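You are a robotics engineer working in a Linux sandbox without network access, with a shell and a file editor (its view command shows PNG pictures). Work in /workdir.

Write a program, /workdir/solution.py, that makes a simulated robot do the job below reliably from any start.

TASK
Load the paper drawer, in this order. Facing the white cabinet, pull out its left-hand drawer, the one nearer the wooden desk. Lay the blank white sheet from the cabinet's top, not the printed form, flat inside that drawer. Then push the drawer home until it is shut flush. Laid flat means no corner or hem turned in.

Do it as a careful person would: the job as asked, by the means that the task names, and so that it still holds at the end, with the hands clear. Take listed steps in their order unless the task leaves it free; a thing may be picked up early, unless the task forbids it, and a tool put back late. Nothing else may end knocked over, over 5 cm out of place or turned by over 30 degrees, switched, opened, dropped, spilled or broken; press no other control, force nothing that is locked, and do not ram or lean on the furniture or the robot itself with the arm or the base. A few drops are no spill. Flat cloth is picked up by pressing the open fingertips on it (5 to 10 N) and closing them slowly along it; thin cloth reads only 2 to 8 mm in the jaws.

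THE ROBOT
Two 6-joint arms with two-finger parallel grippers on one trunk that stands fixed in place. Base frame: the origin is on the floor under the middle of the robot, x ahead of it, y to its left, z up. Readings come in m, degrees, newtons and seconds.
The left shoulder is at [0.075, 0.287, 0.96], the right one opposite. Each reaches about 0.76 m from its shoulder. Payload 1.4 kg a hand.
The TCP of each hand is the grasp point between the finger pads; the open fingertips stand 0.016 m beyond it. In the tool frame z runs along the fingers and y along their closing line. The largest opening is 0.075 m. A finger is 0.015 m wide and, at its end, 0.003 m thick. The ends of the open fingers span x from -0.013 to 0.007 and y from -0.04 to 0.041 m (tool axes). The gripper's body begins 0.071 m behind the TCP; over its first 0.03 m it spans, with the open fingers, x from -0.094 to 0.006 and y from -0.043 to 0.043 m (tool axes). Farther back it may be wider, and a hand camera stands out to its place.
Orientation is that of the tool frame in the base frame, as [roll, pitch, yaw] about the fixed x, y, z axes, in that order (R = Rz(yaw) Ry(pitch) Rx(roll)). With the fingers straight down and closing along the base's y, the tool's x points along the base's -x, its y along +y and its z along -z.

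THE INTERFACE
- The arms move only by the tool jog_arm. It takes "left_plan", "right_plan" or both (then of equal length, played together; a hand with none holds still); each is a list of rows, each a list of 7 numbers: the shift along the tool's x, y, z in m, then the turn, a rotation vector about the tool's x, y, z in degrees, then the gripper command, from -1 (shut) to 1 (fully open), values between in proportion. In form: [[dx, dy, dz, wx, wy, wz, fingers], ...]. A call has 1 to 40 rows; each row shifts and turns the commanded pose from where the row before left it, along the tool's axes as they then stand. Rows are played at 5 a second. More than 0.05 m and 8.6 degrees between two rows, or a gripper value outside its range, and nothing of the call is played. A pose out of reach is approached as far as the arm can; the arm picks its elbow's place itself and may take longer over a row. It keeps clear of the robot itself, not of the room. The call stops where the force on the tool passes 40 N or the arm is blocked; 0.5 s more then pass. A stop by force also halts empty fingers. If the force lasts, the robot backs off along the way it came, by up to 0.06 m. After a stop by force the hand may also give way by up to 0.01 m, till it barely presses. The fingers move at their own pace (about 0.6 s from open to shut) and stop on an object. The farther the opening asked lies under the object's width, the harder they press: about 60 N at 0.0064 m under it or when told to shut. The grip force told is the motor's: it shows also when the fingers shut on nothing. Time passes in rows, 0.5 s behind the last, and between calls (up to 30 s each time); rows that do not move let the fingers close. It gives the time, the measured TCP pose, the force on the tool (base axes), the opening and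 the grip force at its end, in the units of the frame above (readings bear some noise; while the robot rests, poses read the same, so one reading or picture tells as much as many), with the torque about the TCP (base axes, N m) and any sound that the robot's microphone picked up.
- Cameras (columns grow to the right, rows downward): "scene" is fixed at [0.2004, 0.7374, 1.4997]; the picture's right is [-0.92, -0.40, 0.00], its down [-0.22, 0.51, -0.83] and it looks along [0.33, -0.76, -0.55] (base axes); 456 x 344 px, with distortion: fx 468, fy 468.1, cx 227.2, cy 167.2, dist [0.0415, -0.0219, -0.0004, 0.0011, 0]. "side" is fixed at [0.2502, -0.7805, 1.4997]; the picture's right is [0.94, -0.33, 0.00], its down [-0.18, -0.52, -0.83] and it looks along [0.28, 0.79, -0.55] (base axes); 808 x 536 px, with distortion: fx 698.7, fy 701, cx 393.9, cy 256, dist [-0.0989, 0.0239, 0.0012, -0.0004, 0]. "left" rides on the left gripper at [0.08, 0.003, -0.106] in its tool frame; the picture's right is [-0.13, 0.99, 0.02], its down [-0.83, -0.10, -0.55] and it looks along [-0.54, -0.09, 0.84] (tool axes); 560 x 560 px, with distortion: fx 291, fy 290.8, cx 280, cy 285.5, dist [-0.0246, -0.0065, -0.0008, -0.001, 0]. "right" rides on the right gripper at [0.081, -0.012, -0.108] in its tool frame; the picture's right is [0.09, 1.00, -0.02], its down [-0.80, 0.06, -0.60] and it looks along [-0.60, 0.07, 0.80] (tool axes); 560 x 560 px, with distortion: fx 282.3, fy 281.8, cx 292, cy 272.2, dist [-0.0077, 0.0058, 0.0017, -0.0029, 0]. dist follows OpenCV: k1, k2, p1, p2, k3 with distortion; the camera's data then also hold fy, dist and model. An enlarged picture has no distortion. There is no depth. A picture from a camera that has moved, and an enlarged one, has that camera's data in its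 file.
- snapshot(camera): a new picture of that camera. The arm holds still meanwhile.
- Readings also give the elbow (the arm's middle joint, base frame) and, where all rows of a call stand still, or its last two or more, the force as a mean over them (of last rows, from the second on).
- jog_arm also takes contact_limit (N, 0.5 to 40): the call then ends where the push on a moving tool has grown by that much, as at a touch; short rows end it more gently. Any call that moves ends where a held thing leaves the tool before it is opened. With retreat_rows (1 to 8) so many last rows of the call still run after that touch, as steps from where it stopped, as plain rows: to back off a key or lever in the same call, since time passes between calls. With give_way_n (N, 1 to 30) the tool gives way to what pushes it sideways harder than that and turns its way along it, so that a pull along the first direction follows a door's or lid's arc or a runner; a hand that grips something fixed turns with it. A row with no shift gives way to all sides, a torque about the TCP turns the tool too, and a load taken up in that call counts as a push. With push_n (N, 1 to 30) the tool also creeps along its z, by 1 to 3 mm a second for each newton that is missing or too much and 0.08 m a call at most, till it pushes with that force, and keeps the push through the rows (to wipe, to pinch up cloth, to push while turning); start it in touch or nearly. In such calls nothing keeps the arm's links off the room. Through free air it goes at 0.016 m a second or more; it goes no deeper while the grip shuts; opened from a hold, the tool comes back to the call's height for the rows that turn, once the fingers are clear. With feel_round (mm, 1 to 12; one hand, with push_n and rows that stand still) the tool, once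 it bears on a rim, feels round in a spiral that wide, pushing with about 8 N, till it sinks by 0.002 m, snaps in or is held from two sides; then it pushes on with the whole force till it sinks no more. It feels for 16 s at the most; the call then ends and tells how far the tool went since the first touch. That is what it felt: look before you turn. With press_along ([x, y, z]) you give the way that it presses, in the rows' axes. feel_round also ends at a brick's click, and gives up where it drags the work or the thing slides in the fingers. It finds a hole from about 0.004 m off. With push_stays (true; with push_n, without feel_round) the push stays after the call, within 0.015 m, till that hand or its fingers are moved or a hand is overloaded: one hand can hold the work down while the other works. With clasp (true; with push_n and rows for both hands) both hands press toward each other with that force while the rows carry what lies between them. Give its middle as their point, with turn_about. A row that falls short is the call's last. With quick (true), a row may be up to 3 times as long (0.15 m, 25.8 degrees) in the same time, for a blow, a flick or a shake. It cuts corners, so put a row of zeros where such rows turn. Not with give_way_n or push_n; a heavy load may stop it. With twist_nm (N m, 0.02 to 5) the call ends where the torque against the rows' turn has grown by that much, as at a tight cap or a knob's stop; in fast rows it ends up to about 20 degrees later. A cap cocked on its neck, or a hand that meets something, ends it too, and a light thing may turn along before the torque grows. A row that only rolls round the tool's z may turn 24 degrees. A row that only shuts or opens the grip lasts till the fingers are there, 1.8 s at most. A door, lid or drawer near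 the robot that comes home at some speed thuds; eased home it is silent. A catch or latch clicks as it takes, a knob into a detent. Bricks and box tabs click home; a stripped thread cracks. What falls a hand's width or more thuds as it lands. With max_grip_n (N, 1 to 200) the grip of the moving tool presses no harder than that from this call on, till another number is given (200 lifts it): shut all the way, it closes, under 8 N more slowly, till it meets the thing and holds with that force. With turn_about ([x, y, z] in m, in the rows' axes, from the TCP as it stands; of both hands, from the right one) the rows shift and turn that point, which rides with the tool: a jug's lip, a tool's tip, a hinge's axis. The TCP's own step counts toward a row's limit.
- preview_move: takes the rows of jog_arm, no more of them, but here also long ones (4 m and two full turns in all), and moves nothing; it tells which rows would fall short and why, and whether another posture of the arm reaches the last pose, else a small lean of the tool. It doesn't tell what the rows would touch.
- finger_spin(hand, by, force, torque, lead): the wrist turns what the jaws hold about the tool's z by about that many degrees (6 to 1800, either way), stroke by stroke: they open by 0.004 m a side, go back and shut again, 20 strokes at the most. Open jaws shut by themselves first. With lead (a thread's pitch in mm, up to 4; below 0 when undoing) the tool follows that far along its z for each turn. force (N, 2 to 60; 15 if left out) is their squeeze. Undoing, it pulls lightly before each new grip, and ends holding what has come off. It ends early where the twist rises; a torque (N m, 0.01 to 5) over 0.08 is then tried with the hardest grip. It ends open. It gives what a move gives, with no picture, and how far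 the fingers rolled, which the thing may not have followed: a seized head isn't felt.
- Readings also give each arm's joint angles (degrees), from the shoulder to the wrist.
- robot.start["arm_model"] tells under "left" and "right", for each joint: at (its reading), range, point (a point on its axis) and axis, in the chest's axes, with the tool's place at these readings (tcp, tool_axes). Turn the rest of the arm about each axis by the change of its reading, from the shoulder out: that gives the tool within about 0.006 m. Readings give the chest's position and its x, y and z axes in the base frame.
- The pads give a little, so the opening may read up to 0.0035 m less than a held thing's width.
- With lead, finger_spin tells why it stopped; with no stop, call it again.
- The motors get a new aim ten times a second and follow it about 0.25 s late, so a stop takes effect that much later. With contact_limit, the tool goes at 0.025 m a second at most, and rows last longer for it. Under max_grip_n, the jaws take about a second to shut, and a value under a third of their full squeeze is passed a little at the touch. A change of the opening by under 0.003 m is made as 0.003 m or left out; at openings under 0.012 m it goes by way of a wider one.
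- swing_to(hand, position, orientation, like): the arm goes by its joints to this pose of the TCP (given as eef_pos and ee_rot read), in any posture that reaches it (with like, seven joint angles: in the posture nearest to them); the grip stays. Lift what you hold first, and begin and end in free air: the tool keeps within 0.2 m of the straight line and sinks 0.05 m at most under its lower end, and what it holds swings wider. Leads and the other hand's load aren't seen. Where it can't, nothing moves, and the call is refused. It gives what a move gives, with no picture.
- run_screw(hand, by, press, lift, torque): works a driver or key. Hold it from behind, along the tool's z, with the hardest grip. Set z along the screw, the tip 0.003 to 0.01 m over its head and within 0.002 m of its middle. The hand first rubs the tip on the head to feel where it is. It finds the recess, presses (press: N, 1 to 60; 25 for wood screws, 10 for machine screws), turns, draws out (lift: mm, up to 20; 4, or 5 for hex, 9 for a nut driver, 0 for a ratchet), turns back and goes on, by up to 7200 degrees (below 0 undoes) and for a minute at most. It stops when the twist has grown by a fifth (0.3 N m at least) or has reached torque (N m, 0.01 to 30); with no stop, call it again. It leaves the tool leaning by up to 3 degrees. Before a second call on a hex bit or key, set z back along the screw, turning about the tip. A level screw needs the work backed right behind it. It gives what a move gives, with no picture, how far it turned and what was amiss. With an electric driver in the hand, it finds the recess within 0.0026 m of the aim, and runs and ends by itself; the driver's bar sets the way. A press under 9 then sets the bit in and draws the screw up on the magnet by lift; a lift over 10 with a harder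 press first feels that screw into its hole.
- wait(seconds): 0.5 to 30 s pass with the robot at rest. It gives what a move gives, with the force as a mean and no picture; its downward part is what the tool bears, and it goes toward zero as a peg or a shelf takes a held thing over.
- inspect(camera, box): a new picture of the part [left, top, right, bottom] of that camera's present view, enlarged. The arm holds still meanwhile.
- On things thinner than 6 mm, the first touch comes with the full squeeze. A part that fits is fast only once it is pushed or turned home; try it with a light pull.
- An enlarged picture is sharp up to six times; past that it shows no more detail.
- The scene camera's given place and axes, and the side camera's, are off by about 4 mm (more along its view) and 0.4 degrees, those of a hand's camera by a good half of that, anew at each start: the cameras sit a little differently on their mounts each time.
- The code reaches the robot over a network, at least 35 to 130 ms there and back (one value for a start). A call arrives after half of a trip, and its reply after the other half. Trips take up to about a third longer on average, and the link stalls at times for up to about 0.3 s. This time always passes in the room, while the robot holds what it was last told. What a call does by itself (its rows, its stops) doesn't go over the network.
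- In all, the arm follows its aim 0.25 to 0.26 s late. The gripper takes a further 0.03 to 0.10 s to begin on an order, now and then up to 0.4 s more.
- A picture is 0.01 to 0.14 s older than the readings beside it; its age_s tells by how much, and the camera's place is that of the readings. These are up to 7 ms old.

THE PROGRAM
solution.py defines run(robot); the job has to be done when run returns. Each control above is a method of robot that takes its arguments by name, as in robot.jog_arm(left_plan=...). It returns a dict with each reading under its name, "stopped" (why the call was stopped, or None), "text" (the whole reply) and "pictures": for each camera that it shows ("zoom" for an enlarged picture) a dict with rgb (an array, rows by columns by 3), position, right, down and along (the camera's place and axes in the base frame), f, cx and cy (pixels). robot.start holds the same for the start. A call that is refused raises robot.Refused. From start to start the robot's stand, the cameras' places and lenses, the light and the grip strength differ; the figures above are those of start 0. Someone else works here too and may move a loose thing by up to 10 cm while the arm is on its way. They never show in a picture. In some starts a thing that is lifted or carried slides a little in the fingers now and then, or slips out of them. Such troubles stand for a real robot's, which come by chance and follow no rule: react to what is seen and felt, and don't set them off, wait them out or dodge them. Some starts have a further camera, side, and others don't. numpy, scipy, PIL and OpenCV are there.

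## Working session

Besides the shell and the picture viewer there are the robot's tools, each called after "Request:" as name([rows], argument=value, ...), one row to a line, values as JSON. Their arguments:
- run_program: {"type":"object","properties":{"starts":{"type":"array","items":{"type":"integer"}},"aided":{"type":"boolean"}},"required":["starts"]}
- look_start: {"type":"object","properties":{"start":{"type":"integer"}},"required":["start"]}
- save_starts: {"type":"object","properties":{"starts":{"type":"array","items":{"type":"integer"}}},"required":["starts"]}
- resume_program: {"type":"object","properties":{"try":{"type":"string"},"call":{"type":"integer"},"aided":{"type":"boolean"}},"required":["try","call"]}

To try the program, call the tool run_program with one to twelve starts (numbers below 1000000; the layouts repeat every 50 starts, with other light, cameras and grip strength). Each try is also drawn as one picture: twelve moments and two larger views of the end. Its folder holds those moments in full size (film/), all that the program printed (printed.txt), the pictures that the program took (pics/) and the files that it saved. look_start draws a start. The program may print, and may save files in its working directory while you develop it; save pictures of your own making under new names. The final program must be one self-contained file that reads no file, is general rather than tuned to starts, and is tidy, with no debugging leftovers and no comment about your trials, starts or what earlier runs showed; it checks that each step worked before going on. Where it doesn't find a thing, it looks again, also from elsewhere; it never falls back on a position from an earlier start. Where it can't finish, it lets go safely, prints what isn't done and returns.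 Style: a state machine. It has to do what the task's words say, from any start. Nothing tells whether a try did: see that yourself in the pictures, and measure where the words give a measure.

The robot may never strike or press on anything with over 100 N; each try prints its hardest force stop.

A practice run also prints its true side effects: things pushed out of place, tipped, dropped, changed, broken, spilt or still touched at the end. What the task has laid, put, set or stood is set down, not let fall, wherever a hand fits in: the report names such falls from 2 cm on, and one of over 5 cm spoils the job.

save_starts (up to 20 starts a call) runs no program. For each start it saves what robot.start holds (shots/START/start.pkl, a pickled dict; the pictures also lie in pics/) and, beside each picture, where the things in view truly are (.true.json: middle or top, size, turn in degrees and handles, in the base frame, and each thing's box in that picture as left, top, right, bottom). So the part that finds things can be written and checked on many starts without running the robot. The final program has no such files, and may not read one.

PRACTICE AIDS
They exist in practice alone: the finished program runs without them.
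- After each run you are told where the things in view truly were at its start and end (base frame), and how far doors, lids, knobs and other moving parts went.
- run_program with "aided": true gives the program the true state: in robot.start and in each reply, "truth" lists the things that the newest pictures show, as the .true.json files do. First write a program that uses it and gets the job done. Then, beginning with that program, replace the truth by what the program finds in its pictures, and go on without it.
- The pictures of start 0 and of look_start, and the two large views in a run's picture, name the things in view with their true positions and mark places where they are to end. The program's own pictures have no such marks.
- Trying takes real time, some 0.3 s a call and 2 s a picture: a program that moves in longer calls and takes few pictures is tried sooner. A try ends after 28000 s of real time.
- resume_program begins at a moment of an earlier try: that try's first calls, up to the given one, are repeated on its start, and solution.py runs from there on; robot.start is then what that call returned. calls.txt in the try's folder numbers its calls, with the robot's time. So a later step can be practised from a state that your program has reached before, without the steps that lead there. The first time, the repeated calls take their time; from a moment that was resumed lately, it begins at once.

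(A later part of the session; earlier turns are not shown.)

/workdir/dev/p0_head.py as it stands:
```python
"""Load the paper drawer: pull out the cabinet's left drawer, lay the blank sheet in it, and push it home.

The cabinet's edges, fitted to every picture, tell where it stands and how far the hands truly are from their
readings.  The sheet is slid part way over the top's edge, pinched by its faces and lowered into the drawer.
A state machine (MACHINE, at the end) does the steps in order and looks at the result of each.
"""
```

```bash
cd /workdir && ls dev runs | head -120 && cat dev/build.sh && wc -l dev/p*.py
```

```text
dev:
a.txt
aided1.py
b.txt
build.sh
cache
common.py
e.py
final.py
inj.py
inj_body.py
kin.py
lib.py
m1.png
m2.png
mkinj.py
mont.py
old_p2.py
old_p3.py
old_p5.py
p0_head.py
p1_arm.py
p2_cabinet.py
p3_view.py
p4_sheet.py
p5_job.py
prep.py
replay.py
show.sh
summ.py
t1.py
t10.py
t11.py
t12.py
t13.py
t14.py
t15.py
t16.py
t17.py
t18.py
t19.py
t2.py
t20.py
t21.py
t22.py
t23.py
t3.py
t4.py
t5.py
t6.py
t7.py
t8.py
t9.py
vis.py
wrap.py

runs:
003_start0
004_start0
005_start0
006_start0
007_start0
009_start0
010_start0
011_start0
012_start17
013_start1
013_start17
013_start6
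013_start9
014_start13
014_start2
014_start31
014_start32
014_start44
014_start6
014_start7
014_start9
015_start7
015_start9
016_start14
016_start16
016_start19
016_start3
016_start31
016_start35
016_start38
016_start42
016_start45
016_start46
016_start6
016_start8
017_start10
017_start11
017_start12
017_start15
017_start18
017_start35
017_start4
017_start5
017_start56
017_start58
017_start59
017_start82
018_start15
018_start20
018_start21
018_start22
018_start23
018_start24
018_start58
018_start59
018_start66
018_start82
019_start25
019_start26
019_start27
019_start28
019_start29
019_start30
#!/bin/bash
# build.sh final | dev [noside] [extra file]
cd /workdir/dev; cat p0_head.py p1_arm.py p2_cabinet.py p3_view.py p4_sheet.py p5_job.py > final.py
if [ "$1" = final ]; then cp final.py ../solution.py; else (cat final.py; echo "NOSIDE=${2:-0}"; cat wrap.py $3) > ../solution.py; fi
python3 -m py_compile ../solution.py && wc -l final.py; rm -rf ../__pycache__
    6 dev/p0_head.py
  196 dev/p1_arm.py
  101 dev/p2_cabinet.py
  255 dev/p3_view.py
   93 dev/p4_sheet.py
  418 dev/p5_job.py
   13 dev/prep.py
 1082 total
```

```bash
cd /workdir && cat dev/p0_head.py dev/p1*.py dev/p2*.py
```

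```text
"""Load the paper drawer: pull out the cabinet's left drawer, lay the blank sheet in it, and push it home.

The cabinet's edges, fitted to every picture, tell where it stands and how far the hands truly are from their
readings.  The sheet is slid part way over the top's edge, pinched by its faces and lowered into the drawer.
A state machine (MACHINE, at the end) does the steps in order and looks at the result of each.
"""
from collections import Counter
from contextlib import suppress
from copy import deepcopy
from enum import Enum
from itertools import cycle, product
from typing import NamedTuple

import cv2
import numpy as np
from scipy.spatial.transform import Rotation

# ---------------------------------------------------------------------------
# Poses (4 x 4 matrices) and the arms
# ---------------------------------------------------------------------------

FULL_OPENING = 0.075
MOST_ROWS = 40
FINGERTIP = 0.016           # the fingertips stand this far beyond the TCP


class Setback(Exception):
    """A step did not go as it should."""


def pose(position=(0, 0, 0), rotation=np.eye(3)):
    matrix = np.eye(4)
    matrix[:3, :3], matrix[:3, 3] = rotation, position
    return matrix


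def turn(vector):
    return cv2.Rodrigues(np.asarray(vector, float))[0]


def turn_vector(rotation):
    return Rotation.from_matrix(rotation).as_rotvec()


def yawed(degrees):
    return turn([0, 0, np.radians(degrees)])


def shifted(matrix, by):
    return pose(matrix[:3, 3] + by, matrix[:3, :3])


def carry(matrix, points):
    return np.asarray(points, float) @ matrix[:3, :3].T + matrix[:3, 3]


class Link:
    """The robot, with its newest readings and the number of clicks that it has heard."""

    def __init__(self, robot):
        self.robot = robot
        self.readings = dict(robot.start)
        self.clicks = 0

    def act(self, control, **arguments):
        reply = getattr(self.robot, control)(**arguments)
        self.readings.update(reply)
        self.clicks += "click" in reply["text"]
        return reply

    def picture(self, camera, box=None):
        if box is None:
            return self.robot.snapshot(camera=camera)["pictures"][camera]
        return self.robot.inspect(camera=camera, box=box)["pictures"]["zoom"]


class Arm:
    """One arm: its kinematics, its commanded pose and its moves, all in the base frame."""

    JOINTS = [0, 1, 3, 4, 5, 6]     # of the seven that are read, the third does not move
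    LEAST_ELBOW_BEND = 28

    def __init__(self, link, name):
        self.link, self.name = link, name
        self.side = 1 if name == "left" else -1
        model = link.readings["arm_model"][name]
        chest = pose(link.readings["chest position"], np.transpose(link.readings["chest axes"]))
        self.rest_angles = np.array(model["at"])[self.JOINTS]
        self.pivots = carry(chest, np.array(model["point"])[self.JOINTS])
        axes = np.array(model["axis"])[self.JOINTS] @ chest[:3, :3].T
        self.axes = axes / np.linalg.norm(axes, axis=1, keepdims=True)
        tool = chest @ pose(model["tcp"], np.transpose(model["tool_axes"]))
        self.rest_tool = pose(tool[:3, 3], turn(turn_vector(tool[:3, :3])))
        self.limits = np.array(model["range"])[self.JOINTS] + [2, -2]
        self.limits[2, 0] = self.LEAST_ELBOW_BEND
        self.aim, self.aim_is_known = self.read_pose, True
        self.opening = self.width

    @property
    def read_pose(self):
        angles = self.link.readings[self.name + "_ee_rot"]
        return pose(self.link.readings[self.name + "_eef_pos"],
                    Rotation.from_euler("xyz", angles, degrees=True).as_matrix())

    @property
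    def angles(self):
        return np.array(self.link.readings[self.name + "_joint angles"])[self.JOINTS]

    @property
    def width(self):
        return self.link.readings[self.name + "_gripper_width"]

    @property
    def force(self):
        return np.linalg.norm(self.link.readings[self.name + "_ft_force"])

    def forward(self, angles):
        """The tool's pose and the joints' pivots and axes at these joint angles."""
        chain, pivots, axes = np.eye(4), [], []
        for axis, pivot, angle in zip(self.axes, self.pivots, np.radians(angles - self.rest_angles)):
            pivots.append(carry(chain, pivot))
            axes.append(chain[:3, :3] @ axis)
            rotation = turn(axis * angle)
            chain = chain @ pose(pivot - rotation @ pivot, rotation)
        return chain @ self.rest_tool, np.array(pivots), np.array(axes)

    def balls(self):
        """Rows of (x, y, z, radius) that cover the arm as it stands."""
        pivots = self.forward(self.angles)[1]
        limbs = [np.linspace([*a, 0.055], [*b, 0.055], 8) for a, b in zip(pivots[:-1], pivots[1:])]
        hand = [np.linspace([-0.044, 0, -0.17, 0.04], [-0.044, 0, -0.09, 0.05], 4),
                np.linspace([-0.01, 0, -0.125, 0.012], [0.09, 0, -0.125, 0.02], 8)]
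        for side in (-1, 1):
            root = side * (self.width / 2 + 0.01)
            hand += [np.linspace([-0.003, root - side * 0.008, 0.012, 0.008], [-0.02, root, -0.06, 0.028], 12),
                     np.linspace([-0.04, root, -0.065, 0.02], [-0.09, root, -0.075, 0.015], 4)]
        hand = np.vstack(hand)
        hand[:, :3] = carry(self.read_pose, hand[:, :3])
        return np.vstack(limbs + [hand])

    def solve(self, target):
        """The joint angles that bring the tool nearest to this pose, and whether they reach it."""
        angles = np.array([30.0, 40, 80, 30, 90, 0])
        weights = np.array([1, 1, 1, 0.2, 0.2, 0.2])
        for _ in range(60):
            tool, pivots, axes = self.forward(angles)
            error = weights * np.r_[target[:3, 3] - tool[:3, 3], turn_vector(target[:3, :3] @ tool[:3, :3].T)]
            if np.linalg.norm(error) < 2e-4:
                return angles, True
            jacobian = weights[:, None] * np.hstack([np.cross(axes, tool[:3, 3] - pivots), axes]).T
            step = np.degrees(np.linalg.solve(jacobian.T @ jacobian + 1e-4 * np.eye(6), jacobian.T @ error))
            angles = np.clip(angles + step * min(1, 20 / np.abs(step).max()), *self.limits.T)
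        return angles, False

    def rows(self, path, step, turn_step):
        """Rows for jog_arm that lead from the commanded pose through the path, and the pose after each."""
        rows, poses, last = [], [], self.aim
        grip = float(np.clip(2 * self.opening / FULL_OPENING - 1, -1, 1))
        for target in path:
            shift = target[:3, 3] - last[:3, 3]
            vector = turn_vector(last[:3, :3].T @ target[:3, :3])
            count = int(np.ceil(max(np.linalg.norm(shift) / step,
                                    np.degrees(np.linalg.norm(vector)) / turn_step, 1)))
            for _ in range(count):
                rows.append([*(shift @ last[:3, :3] / count).tolist(), *np.degrees(vector / count).tolist(), grip])
                last = pose(last[:3, 3] + shift / count, last[:3, :3] @ turn(vector / count))
                poses.append(last)
        return rows, poses

    def can_follow(self, path):
        rows = self.rows(path, 0.04, 8.4)[0]
        reply = self.link.robot.preview_move(**{self.name + "_plan": rows[:MOST_ROWS]})
        return "fall short" not in reply["text"]

    def follow(self, path, step=0.03, turn_step=7.0, rest=0):
        """Move through the poses of the path, then stand still for `rest` rows."""
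        rows, poses = self.rows(list(path) + [path[-1]] * rest, step, turn_step)
        for end in range(MOST_ROWS, len(rows) + MOST_ROWS, MOST_ROWS):
            reply = self.link.act("jog_arm", **{self.name + "_plan": rows[end - MOST_ROWS:end]})
            if reply["stopped"]:
                self.aim, self.aim_is_known = self.read_pose, False
                raise Setback(reply["stopped"])
            self.aim = poses[:end][-1]
            self.aim_is_known &= "out of reach" not in reply["text"]

    def swing(self, angles):
        """Move through free air by the joints.  If a stop or a short row upset the commanded pose, set it anew."""
        if not self.aim_is_known:
            self.aim = self.read_pose
        start = self.angles
        count = int(np.ceil(np.abs(angles - start).max() / 7)) + 1
        self.follow([self.forward(start + (angles - start) * (i + 1) / count)[0] for i in range(count)],
                    step=0.045, turn_step=8.4, rest=1)
        if not self.aim_is_known or np.linalg.norm((self.read_pose - self.aim)[:3, 3]) > 0.035:
            self.link.act("swing_to", hand=self.name, position=self.aim[:3, 3].tolist(),
                          orientation=Rotation.from_matrix(self.aim[:3, :3]).as_euler("xyz", degrees=True).tolist(),
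                          like=np.insert(angles, 2, 0).tolist())
            self.aim_is_known = True

    def set_opening(self, opening):
        self.opening = opening
        self.follow([self.aim], rest=3)

# ---------------------------------------------------------------------------
# The cabinet's shape.  Its frame has the origin in the middle of the shut left
# drawer's bar, x into the cabinet, y to the left and z up.
# ---------------------------------------------------------------------------

EDGE, BACK, LEFT, RIGHT = 0.031, 0.582, 0.226, -0.676       # the top's outline
TOP, UNDERSIDE = 0.111, 0.087
FACE, MIDDLE, FOOT = 0.033, -0.225, -0.683                  # the fronts of drawers and doors
PANEL_BACK, PANEL_SIDE = 0.052, 0.2235                      # a drawer's front panel
PANEL_TOP, PANEL_BOTTOM = 0.084, -0.082
TRAY_FRONT, TRAY_BACK, TRAY_SIDE = 0.062, 0.458, 0.181      # the room inside a drawer
TRAY_FLOOR, TRAY_RIM, TRAY_WALL = -0.059, 0.046, 0.012
BAR_HALF, GLEAM, SEAM = 0.064, 0.0025, 0.0015               # half a bar's length, its gleam's width, a seam's width
DOOR_BAR_Y, DOOR_BAR_Z = 0.042, -0.199
BAR_HEIGHT, TRAVEL = 0.744, 0.33


def fixed_edges(shut):
    """The cabinet's edges without the left drawer, each as (from, to, half width)."""
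    outline = [(EDGE, LEFT), (EDGE, RIGHT), (BACK, RIGHT), (BACK, LEFT)]
    edges = [((*a, TOP), (*b, TOP), 0) for a, b in zip(outline, outline[1:] + outline[:1])]
    upper, lower, far = PANEL_TOP + SEAM, PANEL_BOTTOM - SEAM, 2 * MIDDLE - PANEL_SIDE
    end = PANEL_SIDE if shut else MIDDLE
    edges += [((FACE, end, z), (FACE, far, z), SEAM) for z in (upper, lower)]
    edges += [((FACE, MIDDLE, upper if shut else lower), (FACE, MIDDLE, FOOT), SEAM),
              ((FACE, PANEL_SIDE, lower), (FACE, PANEL_SIDE, FOOT), 0),
              ((FACE, far, upper), (FACE, far, FOOT), 0),
              ((FACE, PANEL_SIDE, FOOT), (FACE, far, FOOT), 0)]
    if not shut:
        edges.append(((EDGE, LEFT, UNDERSIDE), (EDGE, MIDDLE, UNDERSIDE), 0))
    edges += handle_edges([0, 2 * MIDDLE, 0], [0, 1, 0])
    for side in (-1, 1):
        edges += handle_edges([0, MIDDLE + side * DOOR_BAR_Y, DOOR_BAR_Z], [0, 0, 1])
    return edges


def handle_edges(middle, way):
    middle, way, bend = np.array(middle, float), np.array(way), 0.01
    edges = [(middle - (BAR_HALF - bend) * way, middle + (BAR_HALF - bend) * way, GLEAM)]
    for end in (middle - BAR_HALF * way, middle + BAR_HALF * way):
        edges.append((end + [bend, 0, 0], end + [FACE, 0, 0], 2 * GLEAM))
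    return edges


def drawer_edges(out):
    """The left drawer's edges when it stands out by this much."""
    face, back = FACE - out, PANEL_BACK - out
    edges = handle_edges([-out, 0, 0], [0, 1, 0])
    edges.append(((face, PANEL_SIDE, PANEL_TOP), (face, PANEL_SIDE, PANEL_BOTTOM), 0))
    if back < EDGE:
        edges += [((x, PANEL_SIDE, PANEL_TOP), (x, -PANEL_SIDE, PANEL_TOP), 0) for x in (face, back)]
    if TRAY_FRONT - out < EDGE:
        for y in (TRAY_SIDE + TRAY_WALL / 2, -TRAY_SIDE - TRAY_WALL / 2):
            edges.append(((TRAY_FRONT - out, y, TRAY_RIM), (EDGE, y, TRAY_RIM), TRAY_WALL / 2))
    return edges


def cabinet_blocks(out):
    """Boxes, as (lowest corner, highest corner), that the cabinet's solid parts fill."""
    wall = TRAY_SIDE + TRAY_WALL
    return np.array([
        [(EDGE, RIGHT, UNDERSIDE), (BACK, LEFT, TOP)],
        [(FACE, 2 * MIDDLE - PANEL_SIDE, FOOT), (BACK, MIDDLE, TOP)],
        [(FACE, 2 * MIDDLE, FOOT), (BACK, PANEL_SIDE, PANEL_BOTTOM)],
        [(PANEL_BACK, wall + TRAY_WALL, FOOT), (BACK, PANEL_SIDE, TOP)],
        [(FACE - out, -PANEL_SIDE, PANEL_BOTTOM), (PANEL_BACK - out, PANEL_SIDE, PANEL_TOP)],
        [(PANEL_BACK - out, TRAY_SIDE, TRAY_FLOOR - TRAY_WALL), (TRAY_BACK - out, wall, TRAY_RIM)],
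        [(PANEL_BACK - out, -wall, TRAY_FLOOR - TRAY_WALL), (TRAY_BACK - out, -TRAY_SIDE, TRAY_RIM)],
        [(PANEL_BACK - out, -wall, TRAY_FLOOR - TRAY_WALL), (TRAY_BACK - out, wall, TRAY_FLOOR)]])


def hidden(points, eye, out):
    """Which of the points the cabinet hides from the eye."""
    rays = eye - points + 1e-9
    behind = np.zeros(points.shape[:-1], bool)
    for low, high in cabinet_blocks(out):
        a, b = (low + 0.002 - points) / rays, (high - 0.002 - points) / rays
        behind |= np.minimum(a, b).max(-1).clip(0) < np.maximum(a, b).min(-1)
    return behind


def sample_edges(eye, out, spacing):
    """Points on the edges that the eye sees, about `spacing` radians apart.

    With them come the edges' directions, their half widths, and how they shift as the drawer opens.
    """
    samples = []
    for edges, shift in ((fixed_edges(out < 0.01), 0), (drawer_edges(out), -1)):
        for start, end, half in edges:
            start, way = np.array(start, float), np.subtract(end, start)
            length = np.linalg.norm(way)
            way, along = way / length, min(0.012, length / 3)
            while along < length - min(0.01, length / 4):
                point = start + along * way
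                samples.append([*point, *way, half, shift, 0, 0])
                along += spacing * np.linalg.norm(point - eye) * (0.5 if half > SEAM else 1)
    samples = np.array(samples)
    samples = samples[~hidden(samples[:, :3], eye, out)]
    return samples[:, :3], samples[:, 3:6], samples[:, 6], samples[:, 7:]
```

```bash
cd /workdir && cat dev/p3*.py dev/p4*.py
```

```text
# ---------------------------------------------------------------------------
# Pictures, and fitting the cabinet's edges to them
# ---------------------------------------------------------------------------

DIRECTIONS = 12
EDGE_WEIGHT = 0.05          # of one edge point, per square pixel
GOOD_FIT = 0.5              # share of the edges that have to fit in a picture, to learn from it
CONFIRMED = 0.66            # and in all pictures, to take the cabinet as found


def blurred(image, sigma):
    return cv2.GaussianBlur(image, (0, 0), sigma)


def look_up(image, pixels):
    """The image's values at a two-dimensional array of pixels; zero outside it."""
    pixels = pixels.astype(np.float32)
    return cv2.remap(image, pixels[..., 0], pixels[..., 1], cv2.INTER_LINEAR)


def nudged(matrix, change):
    return matrix @ pose(change[:3], turn(change[3:6]))


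def peaks(candidates, scores, apart, count):
    """The best-scoring candidates that lie well apart."""
    scores, best = np.array(scores, float), []
    while len(best) < count and np.isfinite(scores.max()):
        best.append(candidates[np.argmax(scores)])
        scores[np.all(np.abs(candidates - best[-1]) < apart, axis=1)] = -np.inf
    return best


class View:
    """A picture, with its camera's pose as told (base frame) and as fitted (cabinet frame)."""

    def __init__(self, name, picture, arms):
        self.name, self.arm = name, arms.get(name)
        self.angles = self.arm.angles if self.arm else None
        self.focal = np.array([picture["f"], picture.get("fy", picture["f"])])
        self.centre = np.array([picture["cx"], picture["cy"]])
        self.distortion = picture.get("dist", np.zeros(5))
        axes = np.column_stack([picture["right"], picture["down"], picture["along"]])
        self.told = pose(picture["position"], turn(turn_vector(axes)))
        self.camera = None
        self.colour = np.log(picture["rgb"].astype(np.float32) + 10)
        self.size = np.array(self.colour.shape[1::-1])
        self.clear = self.robot_mask(np.vstack([arm.balls() for arm in arms.values()]))
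        grey = blurred(self.colour.mean(2), 1.0)
        self.slope = np.dstack([cv2.Sobel(grey, -1, 1, 0), cv2.Sobel(grey, -1, 0, 1)]) / 8
        self.grain = max(0.008, 2.5 * float(np.median(np.linalg.norm(self.slope, axis=2))))

    def robot_mask(self, balls):
        clear = np.ones(self.colour.shape[:2], np.float32)
        for centre, radius in zip(carry(np.linalg.inv(self.told), balls[:, :3]), balls[:, 3]):
            if centre[2] > 1.2 * radius and np.abs(centre[:2]).max() < 1.4 * centre[2]:
                pixel = self.project(centre, np.eye(4)).astype(int)
                cv2.circle(clear, tuple(pixel.tolist()), int(self.focal[0] * radius / centre[2]) + 2, 0, -1)
        return clear

    def project(self, points, camera=None):
        camera = self.camera if camera is None else camera
        local = (points - camera[:3, 3]) @ camera[:3, :3]
        depth = np.maximum(local[..., 2], 1e-6)
        x, y = (local[..., 0] / depth).clip(-1.6, 1.6), (local[..., 1] / depth).clip(-1.6, 1.6)
        k1, k2, p1, p2, k3 = self.distortion
        r2 = x * x + y * y
        inside = np.minimum(r2, np.sum((0.6 * self.size / self.focal) ** 2))
        radial = 1 + inside * (k1 + inside * (k2 + inside * k3))
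        return np.stack([x * radial + 2 * p1 * x * y + p2 * (r2 + 2 * x * x),
                         y * radial + 2 * p2 * x * y + p1 * (r2 + 2 * y * y)], -1) * self.focal + self.centre

    def project_edges(self, points, ways, camera):
        """The edge points' pixels, and the edges' unit normals in the picture."""
        pixels = self.project(points, camera)
        tangents = self.project(points + 1e-3 * ways, camera) - pixels
        return pixels, tangents[..., ::-1] * [-1, 1] / (np.linalg.norm(tangents, axis=-1, keepdims=True) + 1e-12)

    def edge_maps(self, spread):
        """For each direction, how much more edge there is near each pixel than round about."""
        maps = []
        for angle in np.arange(DIRECTIONS) * np.pi / DIRECTIONS:
            across = np.abs(self.slope @ np.float32([np.cos(angle), np.sin(angle)]))
            along = np.abs(self.slope @ np.float32([-np.sin(angle), np.cos(angle)]))
            strength = np.maximum(across - 2 * along, 0) ** 2
            strength = self.clear * strength / (strength + self.grain ** 2)
            maps.append(np.pad(self.clear * (blurred(strength, spread) - blurred(strength, 3 * spread)), 1))
        return np.array(maps)

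    def edge_score(self, maps, points, ways, camera):
        pixels, normals = self.project_edges(points, ways, camera)
        bins = np.rint(np.arctan2(normals[..., 1], normals[..., 0]) * DIRECTIONS / np.pi).astype(int) % DIRECTIONS
        pixels = np.clip(np.rint(pixels) + 1, 0, self.size + 1).astype(int)
        return maps[bins, pixels[..., 1], pixels[..., 0]].sum(-1)

    def match(self, points, ways, halves, camera, reach):
        """For each edge point: normal, pixels to the picture's nearest edge, that edge's strength, and if in sight."""
        pixels, normals = self.project_edges(points, ways, camera)
        sideways = np.cross(ways, points - camera[:3, 3])
        sideways *= (halves / np.linalg.norm(sideways, axis=1))[:, None]
        widths = np.abs(np.sum((self.project(points + sideways, camera) - pixels) * normals, 1))
        widths = np.where(halves > 0, np.maximum(widths, 1.4), 0)
        offsets = np.arange(-2 * reach, 2 * reach + 0.1, 0.25)
        strength = 1.0
        for side in (-1, 1):
            line = pixels[:, None] + (offsets + side * widths[:, None])[..., None] * normals[:, None]
            slope = sum(look_up(self.slope, line + k * (normals[:, ::-1] * [-1, 1])[:, None]) for k in (-3, 0, 3))
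            strength = strength * np.abs(np.sum(slope * normals[:, None], -1)) / 3
        best = np.argmax(np.log1p(strength / self.grain ** 2) * np.exp(-0.5 * (offsets / reach) ** 2), 1)
        strength = strength[np.arange(len(best)), best]
        seen = look_up(self.clear, pixels[None])[0] > 0.99
        return normals, offsets[best], seen * strength / (strength + self.grain ** 2), seen

    def refine(self, samples, start, prior, change):
        """Change the camera's pose and the drawer's opening till the edges fit.

        Returns the fit's merit, the share of edges found, the change and its covariance.
        """
        points, ways, halves, shifts = samples

        def pixels(trial):
            return self.project(points + trial[6] * shifts, nudged(start, trial))

        for reach in (8, 6, 4, 4, 3, 2, 2, 2):
            normals, offsets, strength, seen = self.match(points + change[6] * shifts, ways, halves,
                                                          nudged(start, change), reach)
            jacobian = np.column_stack([np.sum((pixels(change + nudge) - pixels(change)) * normals, 1) / 1e-4
                                        for nudge in 1e-4 * np.eye(7)])
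            step = np.zeros(7)
            for _ in range(4):
                weights = EDGE_WEIGHT * strength / (1 + (2 * (offsets - jacobian @ step) / reach) ** 2)
                information = jacobian.T @ (weights[:, None] * jacobian) + prior
                step = np.linalg.solve(information, jacobian.T @ (weights * offsets) - prior @ change)
            change = change + step
        found = np.sum(strength * np.exp(-0.5 * ((offsets - jacobian @ step) / 1.2) ** 2))
        return 0.3 * found - change @ prior @ change, found / max(seen.sum(), 40), change, np.linalg.inv(information)

    def fit(self, start, out, covariance):
        """The best fit near the expected camera pose and opening, whose covariance is given."""
        samples = sample_edges(start[:3, 3], out, 7 / self.focal[0])
        changes = np.random.default_rng(0).normal(0, 1.3, (2500, 7)) @ np.linalg.cholesky(covariance).T
        points, ways, _, shifts = (values[::2] for values in samples)
        rotations = start[:3, :3] @ Rotation.from_rotvec(changes[:, 3:6]).as_matrix()
        rays = points + changes[:, 6, None, None] * shifts - carry(start, changes[:, None, :3])
        scores = self.edge_score(self.edge_maps(4), rays @ rotations, ways @ rotations, np.eye(4))
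        seeds = [np.zeros(7)] + peaks(changes, scores, [0.02] * 3 + [0.03] * 3 + [0.01], 5)
        return max((self.refine(samples, start, np.linalg.inv(covariance), seed) for seed in seeds),
                   key=lambda fit: fit[0])[1:]


class Estimate:
    """A Kalman filter for the cabinet's place, the drawer's opening, and the errors of joints and camera mounts."""

    JOINT_DOUBTS = [0.01] * 3 + [0.05] * 3 + [0.012] * 3 + [0.04] * 3       # offsets, then sag for each m of lever
    DOUBTS = {"cabinet": [0.025, 0.025, 0.008, 0.06], "drawer": [0.003],
              "scene": [0.004, 0.004, 0.008] + [0.007] * 3, "side": [0.004, 0.004, 0.008] + [0.007] * 3,
              "left": [0.002, 0.002, 0.003] + [0.004] * 3, "right": [0.002, 0.002, 0.003] + [0.004] * 3,
              "left joints": JOINT_DOUBTS, "right joints": JOINT_DOUBTS}
    HAND_JITTER = np.array([0.001] * 3 + [0.005] * 3 + [0.0003])
    FIXED_JITTER = np.array([0.001] * 3 + [0.001] * 3 + [0.0003])

    def __init__(self, place):
        ends = np.cumsum([len(doubts) for doubts in self.DOUBTS.values()])
        self.part = {name: slice(end - len(doubts), end) for (name, doubts), end in zip(self.DOUBTS.items(), ends)}
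        self.covariance = np.diag(np.concatenate(list(self.DOUBTS.values())) ** 2)
        self.state = np.zeros(ends[-1])
        self.state[self.part["cabinet"]] = place

    @property
    def out(self):
        return float(self.state[self.part["drawer"]][0])

    def to_cabinet(self, arm=None, angles=None, state=None):
        """From the base frame to the cabinet's; with an arm, from where its hand is read to where it truly is."""
        state = self.state if state is None else state
        place = state[self.part["cabinet"]]
        matrix = np.linalg.inv(pose(place[:3], turn([0, 0, place[3]])))
        if arm is None:
            return matrix
        tool, pivots, axes = arm.forward(angles)
        offsets, sag = np.split(state[self.part[arm.name + " joints"]], 2)
        levers = -np.cross(axes, tool[:3, 3] - pivots)[:, 2]
        return matrix @ arm.forward(angles + np.degrees(offsets + sag * levers))[0] @ np.linalg.inv(tool)

    def camera(self, view, state=None):
        state = self.state if state is None else state
        return nudged(self.to_cabinet(view.arm, view.angles, state) @ view.told, state[self.part[view.name]])

    def with_opening(self, out):
        """A copy that takes the drawer to have moved to about this opening."""
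        twin, part = deepcopy(self), self.part["drawer"]
        twin.covariance[part], twin.covariance[:, part] = 0, 0
        twin.state[part], twin.covariance[part, part] = out, 0.004 ** 2
        return twin

    def absorb(self, view):
        """Fit the cabinet's edges to the view and, if they do fit, learn from it.  Returns the share that fits."""
        start = self.camera(view)
        columns = []
        for nudge in 1e-5 * np.eye(len(self.state)):
            change = np.linalg.inv(start) @ self.camera(view, self.state + nudge)
            columns.append(np.r_[change[:3, 3], turn_vector(change[:3, :3]), nudge[self.part["drawer"]]] / 1e-5)
        jacobian = np.transpose(columns)
        before = jacobian @ self.covariance @ jacobian.T
        before += np.diag((self.HAND_JITTER if view.arm else self.FIXED_JITTER) ** 2)
        support, change, after = view.fit(start, max(self.out, 0), before)
        view.camera = start
        if support > GOOD_FIT:
            gain = self.covariance @ jacobian.T @ np.linalg.inv(before)
            self.state = self.state + gain @ change
            self.covariance = self.covariance - gain @ (before - after) @ gain.T
            view.camera = nudged(start, change)
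        return support


def guess_places(views):
    """The cabinet's likeliest places (x, y, z, yaw), by a coarse search of the room before the robot."""
    grid = np.mgrid[0.38:0.78:0.016, -0.3:0.3:0.016, BAR_HEIGHT:BAR_HEIGHT:1j, -1.05:1.06:0.05].T
    grid, total = grid.reshape(len(grid), -1, 4), 0
    for view in views:
        maps, scores = view.edge_maps((0.035 if view.arm else 0.015) * view.focal[0]), []
        for places in grid:
            rotation = turn([0, 0, places[0, 3]])
            points, ways, _, _ = sample_edges((view.told[:3, 3] - places[:, :3].mean(0)) @ rotation, 0, 0.04)
            scores.append(view.edge_score(maps, points @ rotation.T + places[:, None, :3], ways @ rotation.T,
                                          view.told))
        total = total + np.concatenate(scores) / (np.std(scores) + 1e-9)
    return peaks(grid.reshape(-1, 4), total, [0.05, 0.05, 1, 0.15], 4)


def locate_drawer(views, estimate):
    """The estimate with the drawer's opening searched anew; in doubt, the opening that it had is preferred."""
    def merit(out):
        trial = estimate.with_opening(out)
        return np.mean([trial.absorb(view) for view in views]) + 0.03 * (out == estimate.out)

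    openings, scores = np.arange(0, TRAVEL + 0.004, 0.004), 0
    for view in views:
        maps, camera = view.edge_maps(0.005 * view.focal[0]), estimate.camera(view)
        scores += np.array([view.edge_score(maps, *sample_edges(camera[:3, 3], out, 0.015)[:2], camera)
                            for out in openings])
    candidates = np.append(peaks(openings[:, None], scores, 0.01, 3), estimate.out)
    return estimate.with_opening(max(candidates, key=merit))


def locate_cabinet(views):
    """An estimate that the views confirm, or None."""
    def tried(place, out):
        estimate = Estimate(place).with_opening(out)
        return np.mean([estimate.absorb(view) for view in views]), estimate

    _, best = max((tried(place, 0) for place in guess_places(views)), key=lambda trial: trial[0])
    support, estimate = tried(best.state[best.part["cabinet"]], locate_drawer(views, best).out)
    return estimate if support > CONFIRMED else None


# ---------------------------------------------------------------------------
# Finding the blank sheet
# ---------------------------------------------------------------------------

SHEET_DEPTH, SHEET_WIDTH = 0.210, 0.297
CELL = 0.002                # side of a pixel in a plan of the top or of the drawer's floor
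PLAN_CELLS = 400
FAINT, SURE = 0.3, 0.75     # scores of a sheet's outline
TINTS = np.float32([[1, 1, 1], [-3, 0, 3], [1.5, -3, 1.5]]).T / 3       # brightness, blueness, pinkness


class Sheet(NamedTuple):
    centre: np.ndarray
    yaw: float
    score: float

    def at(self, x, y=0.0, z=0.0):
        """A point given in the sheet's own axes."""
        return self.centre + yawed(self.yaw) @ [x, y, z]

    def corners(self):
        return np.array([self.at(x * SHEET_DEPTH / 2, y * SHEET_WIDTH / 2) for x in (-1, 1) for y in (-1, 1)])

    def lies_like(self, other):
        return np.abs(self.corners() - other.corners()).max() < 0.015


def square(side):
    return np.ones((side, side), np.uint8)


def plan_features(views, points, out):
    """A plan of a level grid of points, merged from the views.

    Its layers: the steps of three tints along x, the same along y, print, and whether the cell is in sight.
    """
    total = np.zeros((PLAN_CELLS, PLAN_CELLS, 8), np.float32)
    for view in views:
        pixels = view.project(points)
        seen = (look_up(view.clear, pixels) > 0.99) & ~hidden(points, view.camera[:3, 3], out)
        seen = cv2.erode(np.uint8(seen), square(7)) > 0
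        if seen.sum() < 1000:
            continue
        tints = look_up(blurred(view.colour, 0.7), pixels) @ TINTS
        detail = blurred(tints, 1.3) - blurred(tints, 4)
        steps = np.stack([np.gradient(detail, axis=1), np.gradient(detail, axis=0)], 2)
        size = np.linalg.norm(steps, axis=2, keepdims=True)
        steps /= np.hypot(size, 1.5 * np.median(size[seen], 0) + 1e-6)
        ink = cv2.morphologyEx(blurred(tints, 1)[..., 0], cv2.MORPH_BLACKHAT, square(9)) > 0.025
        ink = cv2.dilate(np.uint8(ink & seen), square(15))
        total += np.dstack([steps[:, :, 0], steps[:, :, 1], ink, seen]) * seen[..., None]
    return total / np.maximum(total[..., 7:], 1)


def side_evidence(steps, seen, window):
    """How much each stretch of the plan looks like a sheet's edge: for a sheet beyond it, and before it."""
    mean, unseen = cv2.blur(steps, window), 1 - cv2.blur(seen, window)
    return [np.linalg.norm(np.maximum(sign * mean, -0.8 * sign * mean), axis=2) + 0.3 * unseen for sign in (1, -1)]


def find_sheet(views, low, high, out, most_print=1.0):
    """The likeliest blank sheet that lies flat with its middle between these two corners of a level."""
    centre, middle = np.add(low, high) / 2, PLAN_CELLS // 2
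    ticks = (np.arange(PLAN_CELLS) - middle) * CELL
    grid = np.dstack(np.meshgrid(ticks, ticks, 0.0))
    features = plan_features(views, centre + grid, out)
    deep, wide = round(SHEET_DEPTH / CELL / 2), round(SHEET_WIDTH / CELL / 2)
    sheets = []
    for yaw in np.arange(-42, 42.1, 1.2):
        warp = cv2.getRotationMatrix2D((middle, middle), yaw, 1)
        plan = np.dstack([cv2.warpAffine(half, warp, (PLAN_CELLS, PLAN_CELLS)) for half in np.dsplit(features, 2)])
        cos, sin = yawed(yaw)[:2, 0].tolist()
        near, far = side_evidence(cos * plan[..., :3] + sin * plan[..., 3:6], plan[..., 7], (1, 2 * wide - 3))
        right, left = side_evidence(cos * plan[..., 3:6] - sin * plan[..., :3], plan[..., 7], (2 * deep - 3, 1))
        outline = np.roll(near, deep, 1) * np.roll(far, -deep, 1) * np.roll(right, wide, 0) * np.roll(left, -wide, 0)
        ink, seen = cv2.blur(plan[..., 6:], (2 * deep - 11, 2 * wide - 11)).transpose(2, 0, 1)
        places = centre + grid @ yawed(yaw).T
        allowed = np.all((places >= low) & (places <= high), axis=2) & (seen > 0.5) & (ink <= most_print * seen)
        score = allowed * np.abs(outline) ** 0.25
        best = np.unravel_index(np.argmax(score), score.shape)
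        sheets.append(Sheet(places[best].copy(), yaw, score[best]))
    return max(sheets, key=lambda sheet: sheet.score)


def sheet_on_top(views, out):
    return find_sheet(views, [EDGE, -0.3, TOP + 0.002], [0.38, LEFT - 0.05, TOP + 0.002], out, most_print=0.45)


def sheet_in_drawer(views, out):
    play, front = TRAY_SIDE - SHEET_WIDTH / 2 + 0.005, TRAY_FRONT - out + SHEET_DEPTH / 2 - 0.01
    return find_sheet(views, [front, -play, TRAY_FLOOR + 0.001], [front + 0.15, play, TRAY_FLOOR + 0.001], out)
```

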